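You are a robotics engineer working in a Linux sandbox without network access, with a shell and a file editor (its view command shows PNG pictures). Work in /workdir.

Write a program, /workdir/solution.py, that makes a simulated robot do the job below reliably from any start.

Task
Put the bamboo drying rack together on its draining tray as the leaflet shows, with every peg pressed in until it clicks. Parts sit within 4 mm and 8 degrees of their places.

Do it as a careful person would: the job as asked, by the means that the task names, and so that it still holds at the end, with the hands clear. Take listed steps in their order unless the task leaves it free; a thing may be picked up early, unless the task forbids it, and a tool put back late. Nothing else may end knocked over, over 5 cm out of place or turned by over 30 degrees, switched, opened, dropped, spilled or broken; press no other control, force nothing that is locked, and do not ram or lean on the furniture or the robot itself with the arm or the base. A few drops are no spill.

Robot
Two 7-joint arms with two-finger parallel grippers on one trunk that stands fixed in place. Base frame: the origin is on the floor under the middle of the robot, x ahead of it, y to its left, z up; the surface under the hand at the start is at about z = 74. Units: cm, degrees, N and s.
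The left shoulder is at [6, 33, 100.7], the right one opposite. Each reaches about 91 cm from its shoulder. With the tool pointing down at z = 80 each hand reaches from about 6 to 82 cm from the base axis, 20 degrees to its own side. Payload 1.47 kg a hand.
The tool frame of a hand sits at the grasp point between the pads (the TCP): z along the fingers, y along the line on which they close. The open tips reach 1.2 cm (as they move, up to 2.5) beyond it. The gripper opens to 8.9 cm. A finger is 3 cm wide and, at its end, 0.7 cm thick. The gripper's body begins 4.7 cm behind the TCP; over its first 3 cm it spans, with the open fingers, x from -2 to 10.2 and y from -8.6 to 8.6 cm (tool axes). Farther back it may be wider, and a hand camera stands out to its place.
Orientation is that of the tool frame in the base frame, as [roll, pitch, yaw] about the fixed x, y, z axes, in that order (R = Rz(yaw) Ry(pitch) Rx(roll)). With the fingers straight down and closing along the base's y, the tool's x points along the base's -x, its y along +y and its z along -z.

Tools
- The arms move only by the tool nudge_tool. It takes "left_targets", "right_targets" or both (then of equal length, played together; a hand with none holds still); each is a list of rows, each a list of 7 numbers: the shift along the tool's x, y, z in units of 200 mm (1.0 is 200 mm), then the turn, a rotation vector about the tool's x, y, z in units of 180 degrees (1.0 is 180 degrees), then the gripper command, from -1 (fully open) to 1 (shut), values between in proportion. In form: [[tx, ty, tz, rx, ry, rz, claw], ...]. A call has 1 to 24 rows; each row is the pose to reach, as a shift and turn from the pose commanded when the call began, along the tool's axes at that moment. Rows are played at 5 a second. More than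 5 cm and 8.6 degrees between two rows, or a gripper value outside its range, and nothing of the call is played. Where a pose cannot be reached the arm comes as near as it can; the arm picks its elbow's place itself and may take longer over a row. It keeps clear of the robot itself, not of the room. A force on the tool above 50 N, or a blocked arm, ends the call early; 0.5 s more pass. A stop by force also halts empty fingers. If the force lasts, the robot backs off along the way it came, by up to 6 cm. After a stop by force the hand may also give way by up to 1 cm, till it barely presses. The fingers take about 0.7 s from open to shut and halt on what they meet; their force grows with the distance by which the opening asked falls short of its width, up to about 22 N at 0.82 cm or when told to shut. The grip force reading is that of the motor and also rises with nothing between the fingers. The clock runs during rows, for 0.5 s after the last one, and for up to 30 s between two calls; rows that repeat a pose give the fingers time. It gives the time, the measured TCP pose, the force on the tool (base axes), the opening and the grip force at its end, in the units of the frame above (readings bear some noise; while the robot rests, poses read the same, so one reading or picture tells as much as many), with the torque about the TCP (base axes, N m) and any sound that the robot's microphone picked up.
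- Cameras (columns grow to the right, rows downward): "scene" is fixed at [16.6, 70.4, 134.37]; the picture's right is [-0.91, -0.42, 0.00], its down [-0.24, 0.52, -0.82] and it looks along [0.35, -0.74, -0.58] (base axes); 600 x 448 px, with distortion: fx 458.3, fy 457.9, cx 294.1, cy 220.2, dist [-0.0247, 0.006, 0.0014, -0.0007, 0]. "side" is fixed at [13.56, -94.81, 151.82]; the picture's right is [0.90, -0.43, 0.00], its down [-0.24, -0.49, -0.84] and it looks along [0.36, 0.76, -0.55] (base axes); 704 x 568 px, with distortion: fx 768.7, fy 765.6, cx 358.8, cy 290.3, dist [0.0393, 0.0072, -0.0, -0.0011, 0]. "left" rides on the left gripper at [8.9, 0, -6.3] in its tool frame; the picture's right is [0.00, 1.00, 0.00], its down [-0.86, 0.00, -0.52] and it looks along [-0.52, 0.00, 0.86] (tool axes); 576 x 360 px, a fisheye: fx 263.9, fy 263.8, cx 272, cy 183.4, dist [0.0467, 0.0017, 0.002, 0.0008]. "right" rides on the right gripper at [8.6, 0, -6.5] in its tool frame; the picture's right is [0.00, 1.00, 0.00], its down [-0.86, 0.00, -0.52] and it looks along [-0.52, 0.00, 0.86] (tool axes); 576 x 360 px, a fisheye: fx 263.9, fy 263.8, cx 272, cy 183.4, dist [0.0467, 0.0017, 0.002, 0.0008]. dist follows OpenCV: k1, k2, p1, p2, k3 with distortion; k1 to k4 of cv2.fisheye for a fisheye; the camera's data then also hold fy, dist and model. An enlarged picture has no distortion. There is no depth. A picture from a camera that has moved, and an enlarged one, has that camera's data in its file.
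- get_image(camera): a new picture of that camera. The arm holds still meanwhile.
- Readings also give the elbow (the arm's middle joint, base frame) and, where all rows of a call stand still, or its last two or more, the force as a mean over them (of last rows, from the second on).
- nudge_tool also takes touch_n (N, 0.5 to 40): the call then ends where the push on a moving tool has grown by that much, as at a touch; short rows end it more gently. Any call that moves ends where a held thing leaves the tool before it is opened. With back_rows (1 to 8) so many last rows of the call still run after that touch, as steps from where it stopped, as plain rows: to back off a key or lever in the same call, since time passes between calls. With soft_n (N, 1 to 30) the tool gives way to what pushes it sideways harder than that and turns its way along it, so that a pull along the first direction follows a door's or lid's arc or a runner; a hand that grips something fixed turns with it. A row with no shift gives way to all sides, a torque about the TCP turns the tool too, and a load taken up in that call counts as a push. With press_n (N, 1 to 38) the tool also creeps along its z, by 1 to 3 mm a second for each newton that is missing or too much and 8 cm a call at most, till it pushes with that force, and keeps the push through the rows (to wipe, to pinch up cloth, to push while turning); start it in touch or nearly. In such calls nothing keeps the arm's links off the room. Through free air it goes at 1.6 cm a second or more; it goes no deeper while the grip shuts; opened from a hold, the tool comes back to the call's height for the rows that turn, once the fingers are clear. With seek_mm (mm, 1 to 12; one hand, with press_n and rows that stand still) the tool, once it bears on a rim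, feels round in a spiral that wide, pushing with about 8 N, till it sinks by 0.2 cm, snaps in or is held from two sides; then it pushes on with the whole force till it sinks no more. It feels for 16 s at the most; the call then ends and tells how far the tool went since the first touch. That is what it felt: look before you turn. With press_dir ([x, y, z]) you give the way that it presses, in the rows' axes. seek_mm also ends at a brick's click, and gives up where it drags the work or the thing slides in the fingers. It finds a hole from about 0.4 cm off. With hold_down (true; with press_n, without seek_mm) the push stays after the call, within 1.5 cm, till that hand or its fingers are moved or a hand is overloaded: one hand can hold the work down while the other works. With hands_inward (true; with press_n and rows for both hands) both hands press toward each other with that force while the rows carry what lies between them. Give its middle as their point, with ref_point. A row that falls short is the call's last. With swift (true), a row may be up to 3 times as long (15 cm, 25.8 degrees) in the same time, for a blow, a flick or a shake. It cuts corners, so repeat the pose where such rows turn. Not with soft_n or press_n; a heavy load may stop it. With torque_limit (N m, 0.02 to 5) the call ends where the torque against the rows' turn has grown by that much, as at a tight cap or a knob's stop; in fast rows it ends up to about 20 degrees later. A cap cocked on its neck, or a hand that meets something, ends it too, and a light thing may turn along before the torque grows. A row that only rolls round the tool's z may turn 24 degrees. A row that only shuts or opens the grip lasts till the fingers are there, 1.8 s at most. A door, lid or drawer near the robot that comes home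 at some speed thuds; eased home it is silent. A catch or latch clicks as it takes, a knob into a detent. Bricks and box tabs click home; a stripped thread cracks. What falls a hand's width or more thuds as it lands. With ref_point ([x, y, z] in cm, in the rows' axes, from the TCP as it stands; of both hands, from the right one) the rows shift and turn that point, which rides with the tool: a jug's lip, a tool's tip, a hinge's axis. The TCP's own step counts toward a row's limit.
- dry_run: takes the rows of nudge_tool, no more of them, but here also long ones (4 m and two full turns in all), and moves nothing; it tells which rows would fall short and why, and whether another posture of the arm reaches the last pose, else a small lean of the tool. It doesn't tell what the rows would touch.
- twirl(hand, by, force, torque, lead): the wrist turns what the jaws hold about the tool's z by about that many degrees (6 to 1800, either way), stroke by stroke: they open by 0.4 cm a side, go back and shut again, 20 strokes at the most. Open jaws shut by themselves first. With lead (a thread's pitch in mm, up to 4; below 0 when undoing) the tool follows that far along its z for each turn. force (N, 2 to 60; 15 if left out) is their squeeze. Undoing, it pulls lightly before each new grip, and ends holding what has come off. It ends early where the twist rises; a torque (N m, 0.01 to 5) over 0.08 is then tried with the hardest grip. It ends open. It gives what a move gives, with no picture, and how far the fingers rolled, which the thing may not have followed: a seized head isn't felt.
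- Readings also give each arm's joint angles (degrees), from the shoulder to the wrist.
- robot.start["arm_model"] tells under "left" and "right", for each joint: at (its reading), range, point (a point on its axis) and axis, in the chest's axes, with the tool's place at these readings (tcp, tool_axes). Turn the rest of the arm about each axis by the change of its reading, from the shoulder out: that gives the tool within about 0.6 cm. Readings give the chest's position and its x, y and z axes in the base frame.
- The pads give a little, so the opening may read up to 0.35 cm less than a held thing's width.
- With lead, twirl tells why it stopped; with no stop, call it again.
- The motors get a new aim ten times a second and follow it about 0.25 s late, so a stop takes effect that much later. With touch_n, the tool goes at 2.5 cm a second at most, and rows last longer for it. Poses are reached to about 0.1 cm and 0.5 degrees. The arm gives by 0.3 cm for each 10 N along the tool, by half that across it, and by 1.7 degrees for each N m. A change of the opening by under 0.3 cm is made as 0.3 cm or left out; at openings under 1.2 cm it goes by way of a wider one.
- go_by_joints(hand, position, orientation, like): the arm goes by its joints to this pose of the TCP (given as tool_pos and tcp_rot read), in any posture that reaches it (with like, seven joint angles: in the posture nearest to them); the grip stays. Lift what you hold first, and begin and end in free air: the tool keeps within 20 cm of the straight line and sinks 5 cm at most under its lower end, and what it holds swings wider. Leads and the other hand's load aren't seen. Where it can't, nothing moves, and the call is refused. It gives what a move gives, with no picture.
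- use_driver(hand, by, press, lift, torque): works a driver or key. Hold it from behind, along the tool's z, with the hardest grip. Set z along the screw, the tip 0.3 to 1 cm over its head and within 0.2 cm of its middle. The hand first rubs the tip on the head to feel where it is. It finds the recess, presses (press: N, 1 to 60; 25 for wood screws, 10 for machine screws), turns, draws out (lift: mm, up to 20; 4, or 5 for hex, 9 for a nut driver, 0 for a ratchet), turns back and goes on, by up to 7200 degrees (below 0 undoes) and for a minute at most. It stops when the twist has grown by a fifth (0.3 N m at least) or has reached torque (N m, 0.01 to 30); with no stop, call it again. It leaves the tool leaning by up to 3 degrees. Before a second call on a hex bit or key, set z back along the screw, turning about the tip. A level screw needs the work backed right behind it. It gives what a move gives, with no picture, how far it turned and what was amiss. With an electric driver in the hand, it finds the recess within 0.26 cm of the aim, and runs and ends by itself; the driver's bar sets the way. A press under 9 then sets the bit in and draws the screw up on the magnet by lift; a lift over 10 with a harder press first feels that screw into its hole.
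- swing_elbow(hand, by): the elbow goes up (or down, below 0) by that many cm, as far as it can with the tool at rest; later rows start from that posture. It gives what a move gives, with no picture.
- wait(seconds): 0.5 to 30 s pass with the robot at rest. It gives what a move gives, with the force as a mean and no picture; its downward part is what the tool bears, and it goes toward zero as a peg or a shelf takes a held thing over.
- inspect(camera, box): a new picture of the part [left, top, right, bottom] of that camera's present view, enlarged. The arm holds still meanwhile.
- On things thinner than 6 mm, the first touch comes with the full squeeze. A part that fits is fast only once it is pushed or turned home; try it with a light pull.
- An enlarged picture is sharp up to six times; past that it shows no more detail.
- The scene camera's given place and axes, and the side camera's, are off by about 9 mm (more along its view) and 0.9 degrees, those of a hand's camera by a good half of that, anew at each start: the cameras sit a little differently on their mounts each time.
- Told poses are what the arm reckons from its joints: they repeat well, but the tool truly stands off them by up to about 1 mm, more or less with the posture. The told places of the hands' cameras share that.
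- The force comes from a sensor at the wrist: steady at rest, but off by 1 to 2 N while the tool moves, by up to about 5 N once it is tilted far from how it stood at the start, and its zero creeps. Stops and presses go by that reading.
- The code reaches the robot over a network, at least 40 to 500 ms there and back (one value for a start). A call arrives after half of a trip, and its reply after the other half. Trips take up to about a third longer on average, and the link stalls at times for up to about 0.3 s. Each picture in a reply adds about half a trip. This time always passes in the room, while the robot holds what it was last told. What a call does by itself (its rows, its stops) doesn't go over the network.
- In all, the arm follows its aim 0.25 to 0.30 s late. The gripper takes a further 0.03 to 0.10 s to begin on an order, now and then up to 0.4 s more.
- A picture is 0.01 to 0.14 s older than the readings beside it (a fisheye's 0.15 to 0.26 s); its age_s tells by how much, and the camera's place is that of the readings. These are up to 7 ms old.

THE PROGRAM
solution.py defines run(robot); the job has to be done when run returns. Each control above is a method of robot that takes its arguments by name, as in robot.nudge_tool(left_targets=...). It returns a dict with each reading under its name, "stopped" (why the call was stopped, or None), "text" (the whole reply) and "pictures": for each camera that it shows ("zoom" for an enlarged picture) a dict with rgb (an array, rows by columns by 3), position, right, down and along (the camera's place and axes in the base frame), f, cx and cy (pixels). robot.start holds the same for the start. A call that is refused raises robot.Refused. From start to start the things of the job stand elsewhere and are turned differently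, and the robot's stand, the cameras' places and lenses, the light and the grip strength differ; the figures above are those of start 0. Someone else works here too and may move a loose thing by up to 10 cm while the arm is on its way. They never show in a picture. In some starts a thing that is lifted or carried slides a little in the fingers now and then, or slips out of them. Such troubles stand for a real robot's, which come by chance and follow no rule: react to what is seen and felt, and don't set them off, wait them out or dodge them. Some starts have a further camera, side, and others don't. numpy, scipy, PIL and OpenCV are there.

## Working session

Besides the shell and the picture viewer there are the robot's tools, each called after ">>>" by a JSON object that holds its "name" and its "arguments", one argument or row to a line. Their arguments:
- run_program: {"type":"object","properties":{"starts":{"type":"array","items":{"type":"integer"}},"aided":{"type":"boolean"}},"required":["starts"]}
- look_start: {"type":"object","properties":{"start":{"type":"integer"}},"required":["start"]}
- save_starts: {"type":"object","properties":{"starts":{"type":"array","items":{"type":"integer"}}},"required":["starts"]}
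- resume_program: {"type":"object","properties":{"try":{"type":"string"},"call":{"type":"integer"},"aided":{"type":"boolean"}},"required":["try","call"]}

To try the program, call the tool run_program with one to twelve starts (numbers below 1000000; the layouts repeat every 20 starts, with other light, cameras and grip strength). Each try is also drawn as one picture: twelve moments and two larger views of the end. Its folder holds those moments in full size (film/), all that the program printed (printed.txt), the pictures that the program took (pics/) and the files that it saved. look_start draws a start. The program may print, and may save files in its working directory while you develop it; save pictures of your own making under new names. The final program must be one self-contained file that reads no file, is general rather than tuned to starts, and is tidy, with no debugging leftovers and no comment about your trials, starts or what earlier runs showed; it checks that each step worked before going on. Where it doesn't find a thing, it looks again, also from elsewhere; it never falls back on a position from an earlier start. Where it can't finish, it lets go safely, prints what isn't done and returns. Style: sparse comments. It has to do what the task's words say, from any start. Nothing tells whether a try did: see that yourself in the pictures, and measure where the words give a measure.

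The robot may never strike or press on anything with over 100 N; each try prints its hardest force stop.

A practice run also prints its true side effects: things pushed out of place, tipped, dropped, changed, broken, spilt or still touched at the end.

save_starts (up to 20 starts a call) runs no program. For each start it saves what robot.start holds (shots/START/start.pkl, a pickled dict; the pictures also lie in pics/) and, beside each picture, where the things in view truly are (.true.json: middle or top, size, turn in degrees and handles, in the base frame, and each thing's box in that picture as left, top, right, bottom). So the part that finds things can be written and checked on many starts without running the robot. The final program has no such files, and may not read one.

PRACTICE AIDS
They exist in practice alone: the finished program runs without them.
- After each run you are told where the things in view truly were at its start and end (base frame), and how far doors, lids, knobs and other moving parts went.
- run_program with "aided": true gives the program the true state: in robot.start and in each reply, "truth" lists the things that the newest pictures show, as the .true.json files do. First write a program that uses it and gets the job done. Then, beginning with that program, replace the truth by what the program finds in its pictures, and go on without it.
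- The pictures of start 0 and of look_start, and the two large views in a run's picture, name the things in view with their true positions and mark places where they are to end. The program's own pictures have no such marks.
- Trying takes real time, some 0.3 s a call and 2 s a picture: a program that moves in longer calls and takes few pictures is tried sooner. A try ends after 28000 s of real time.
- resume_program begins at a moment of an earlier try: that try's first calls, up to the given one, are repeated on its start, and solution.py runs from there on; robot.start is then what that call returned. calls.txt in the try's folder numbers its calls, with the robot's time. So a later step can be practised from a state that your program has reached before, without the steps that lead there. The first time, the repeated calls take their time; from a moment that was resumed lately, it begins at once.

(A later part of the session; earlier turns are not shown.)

View /workdir/tmp/c.png

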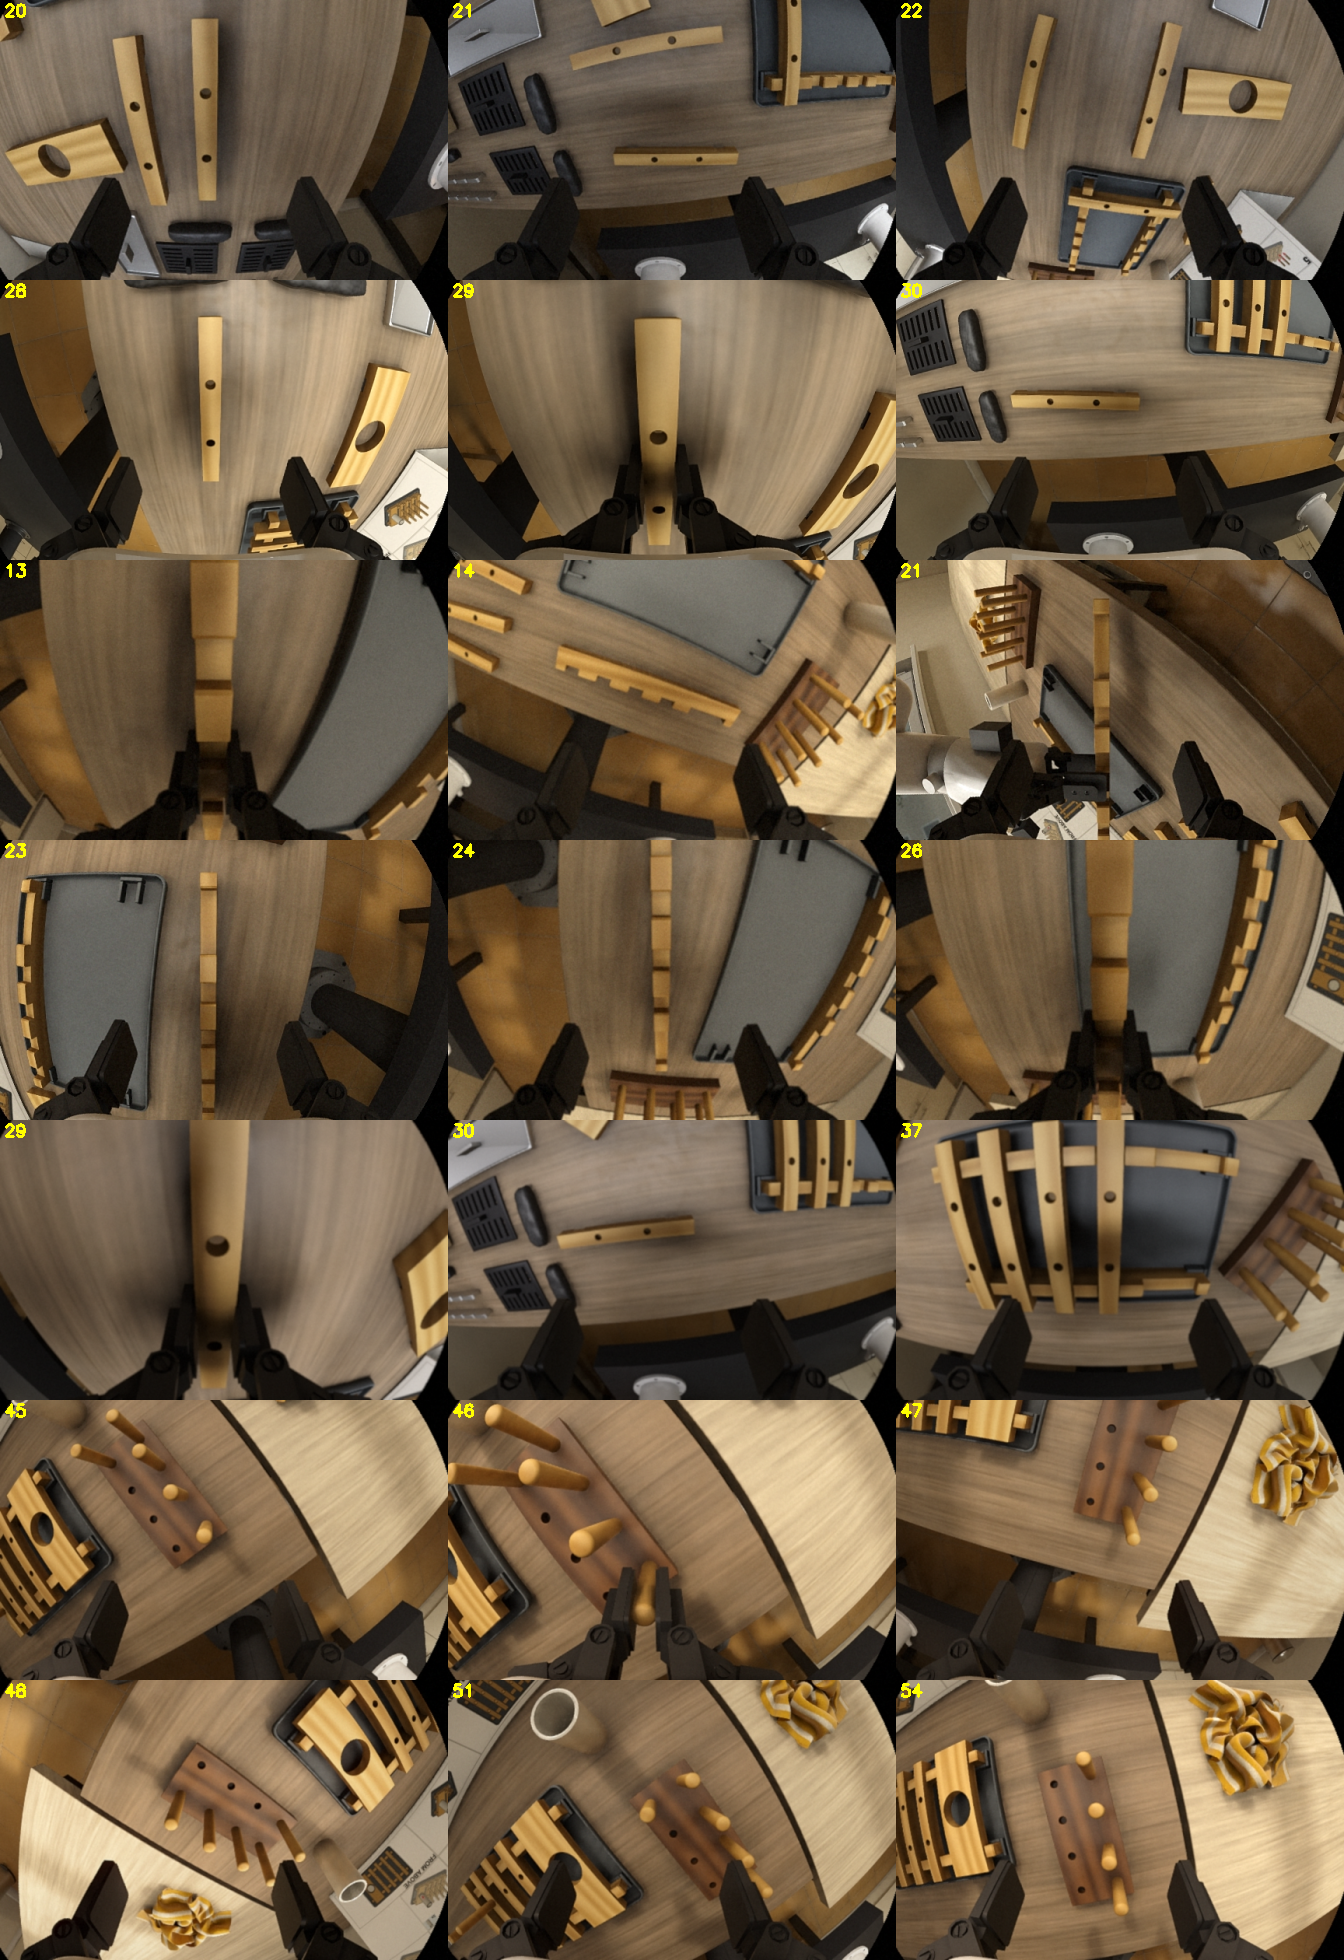

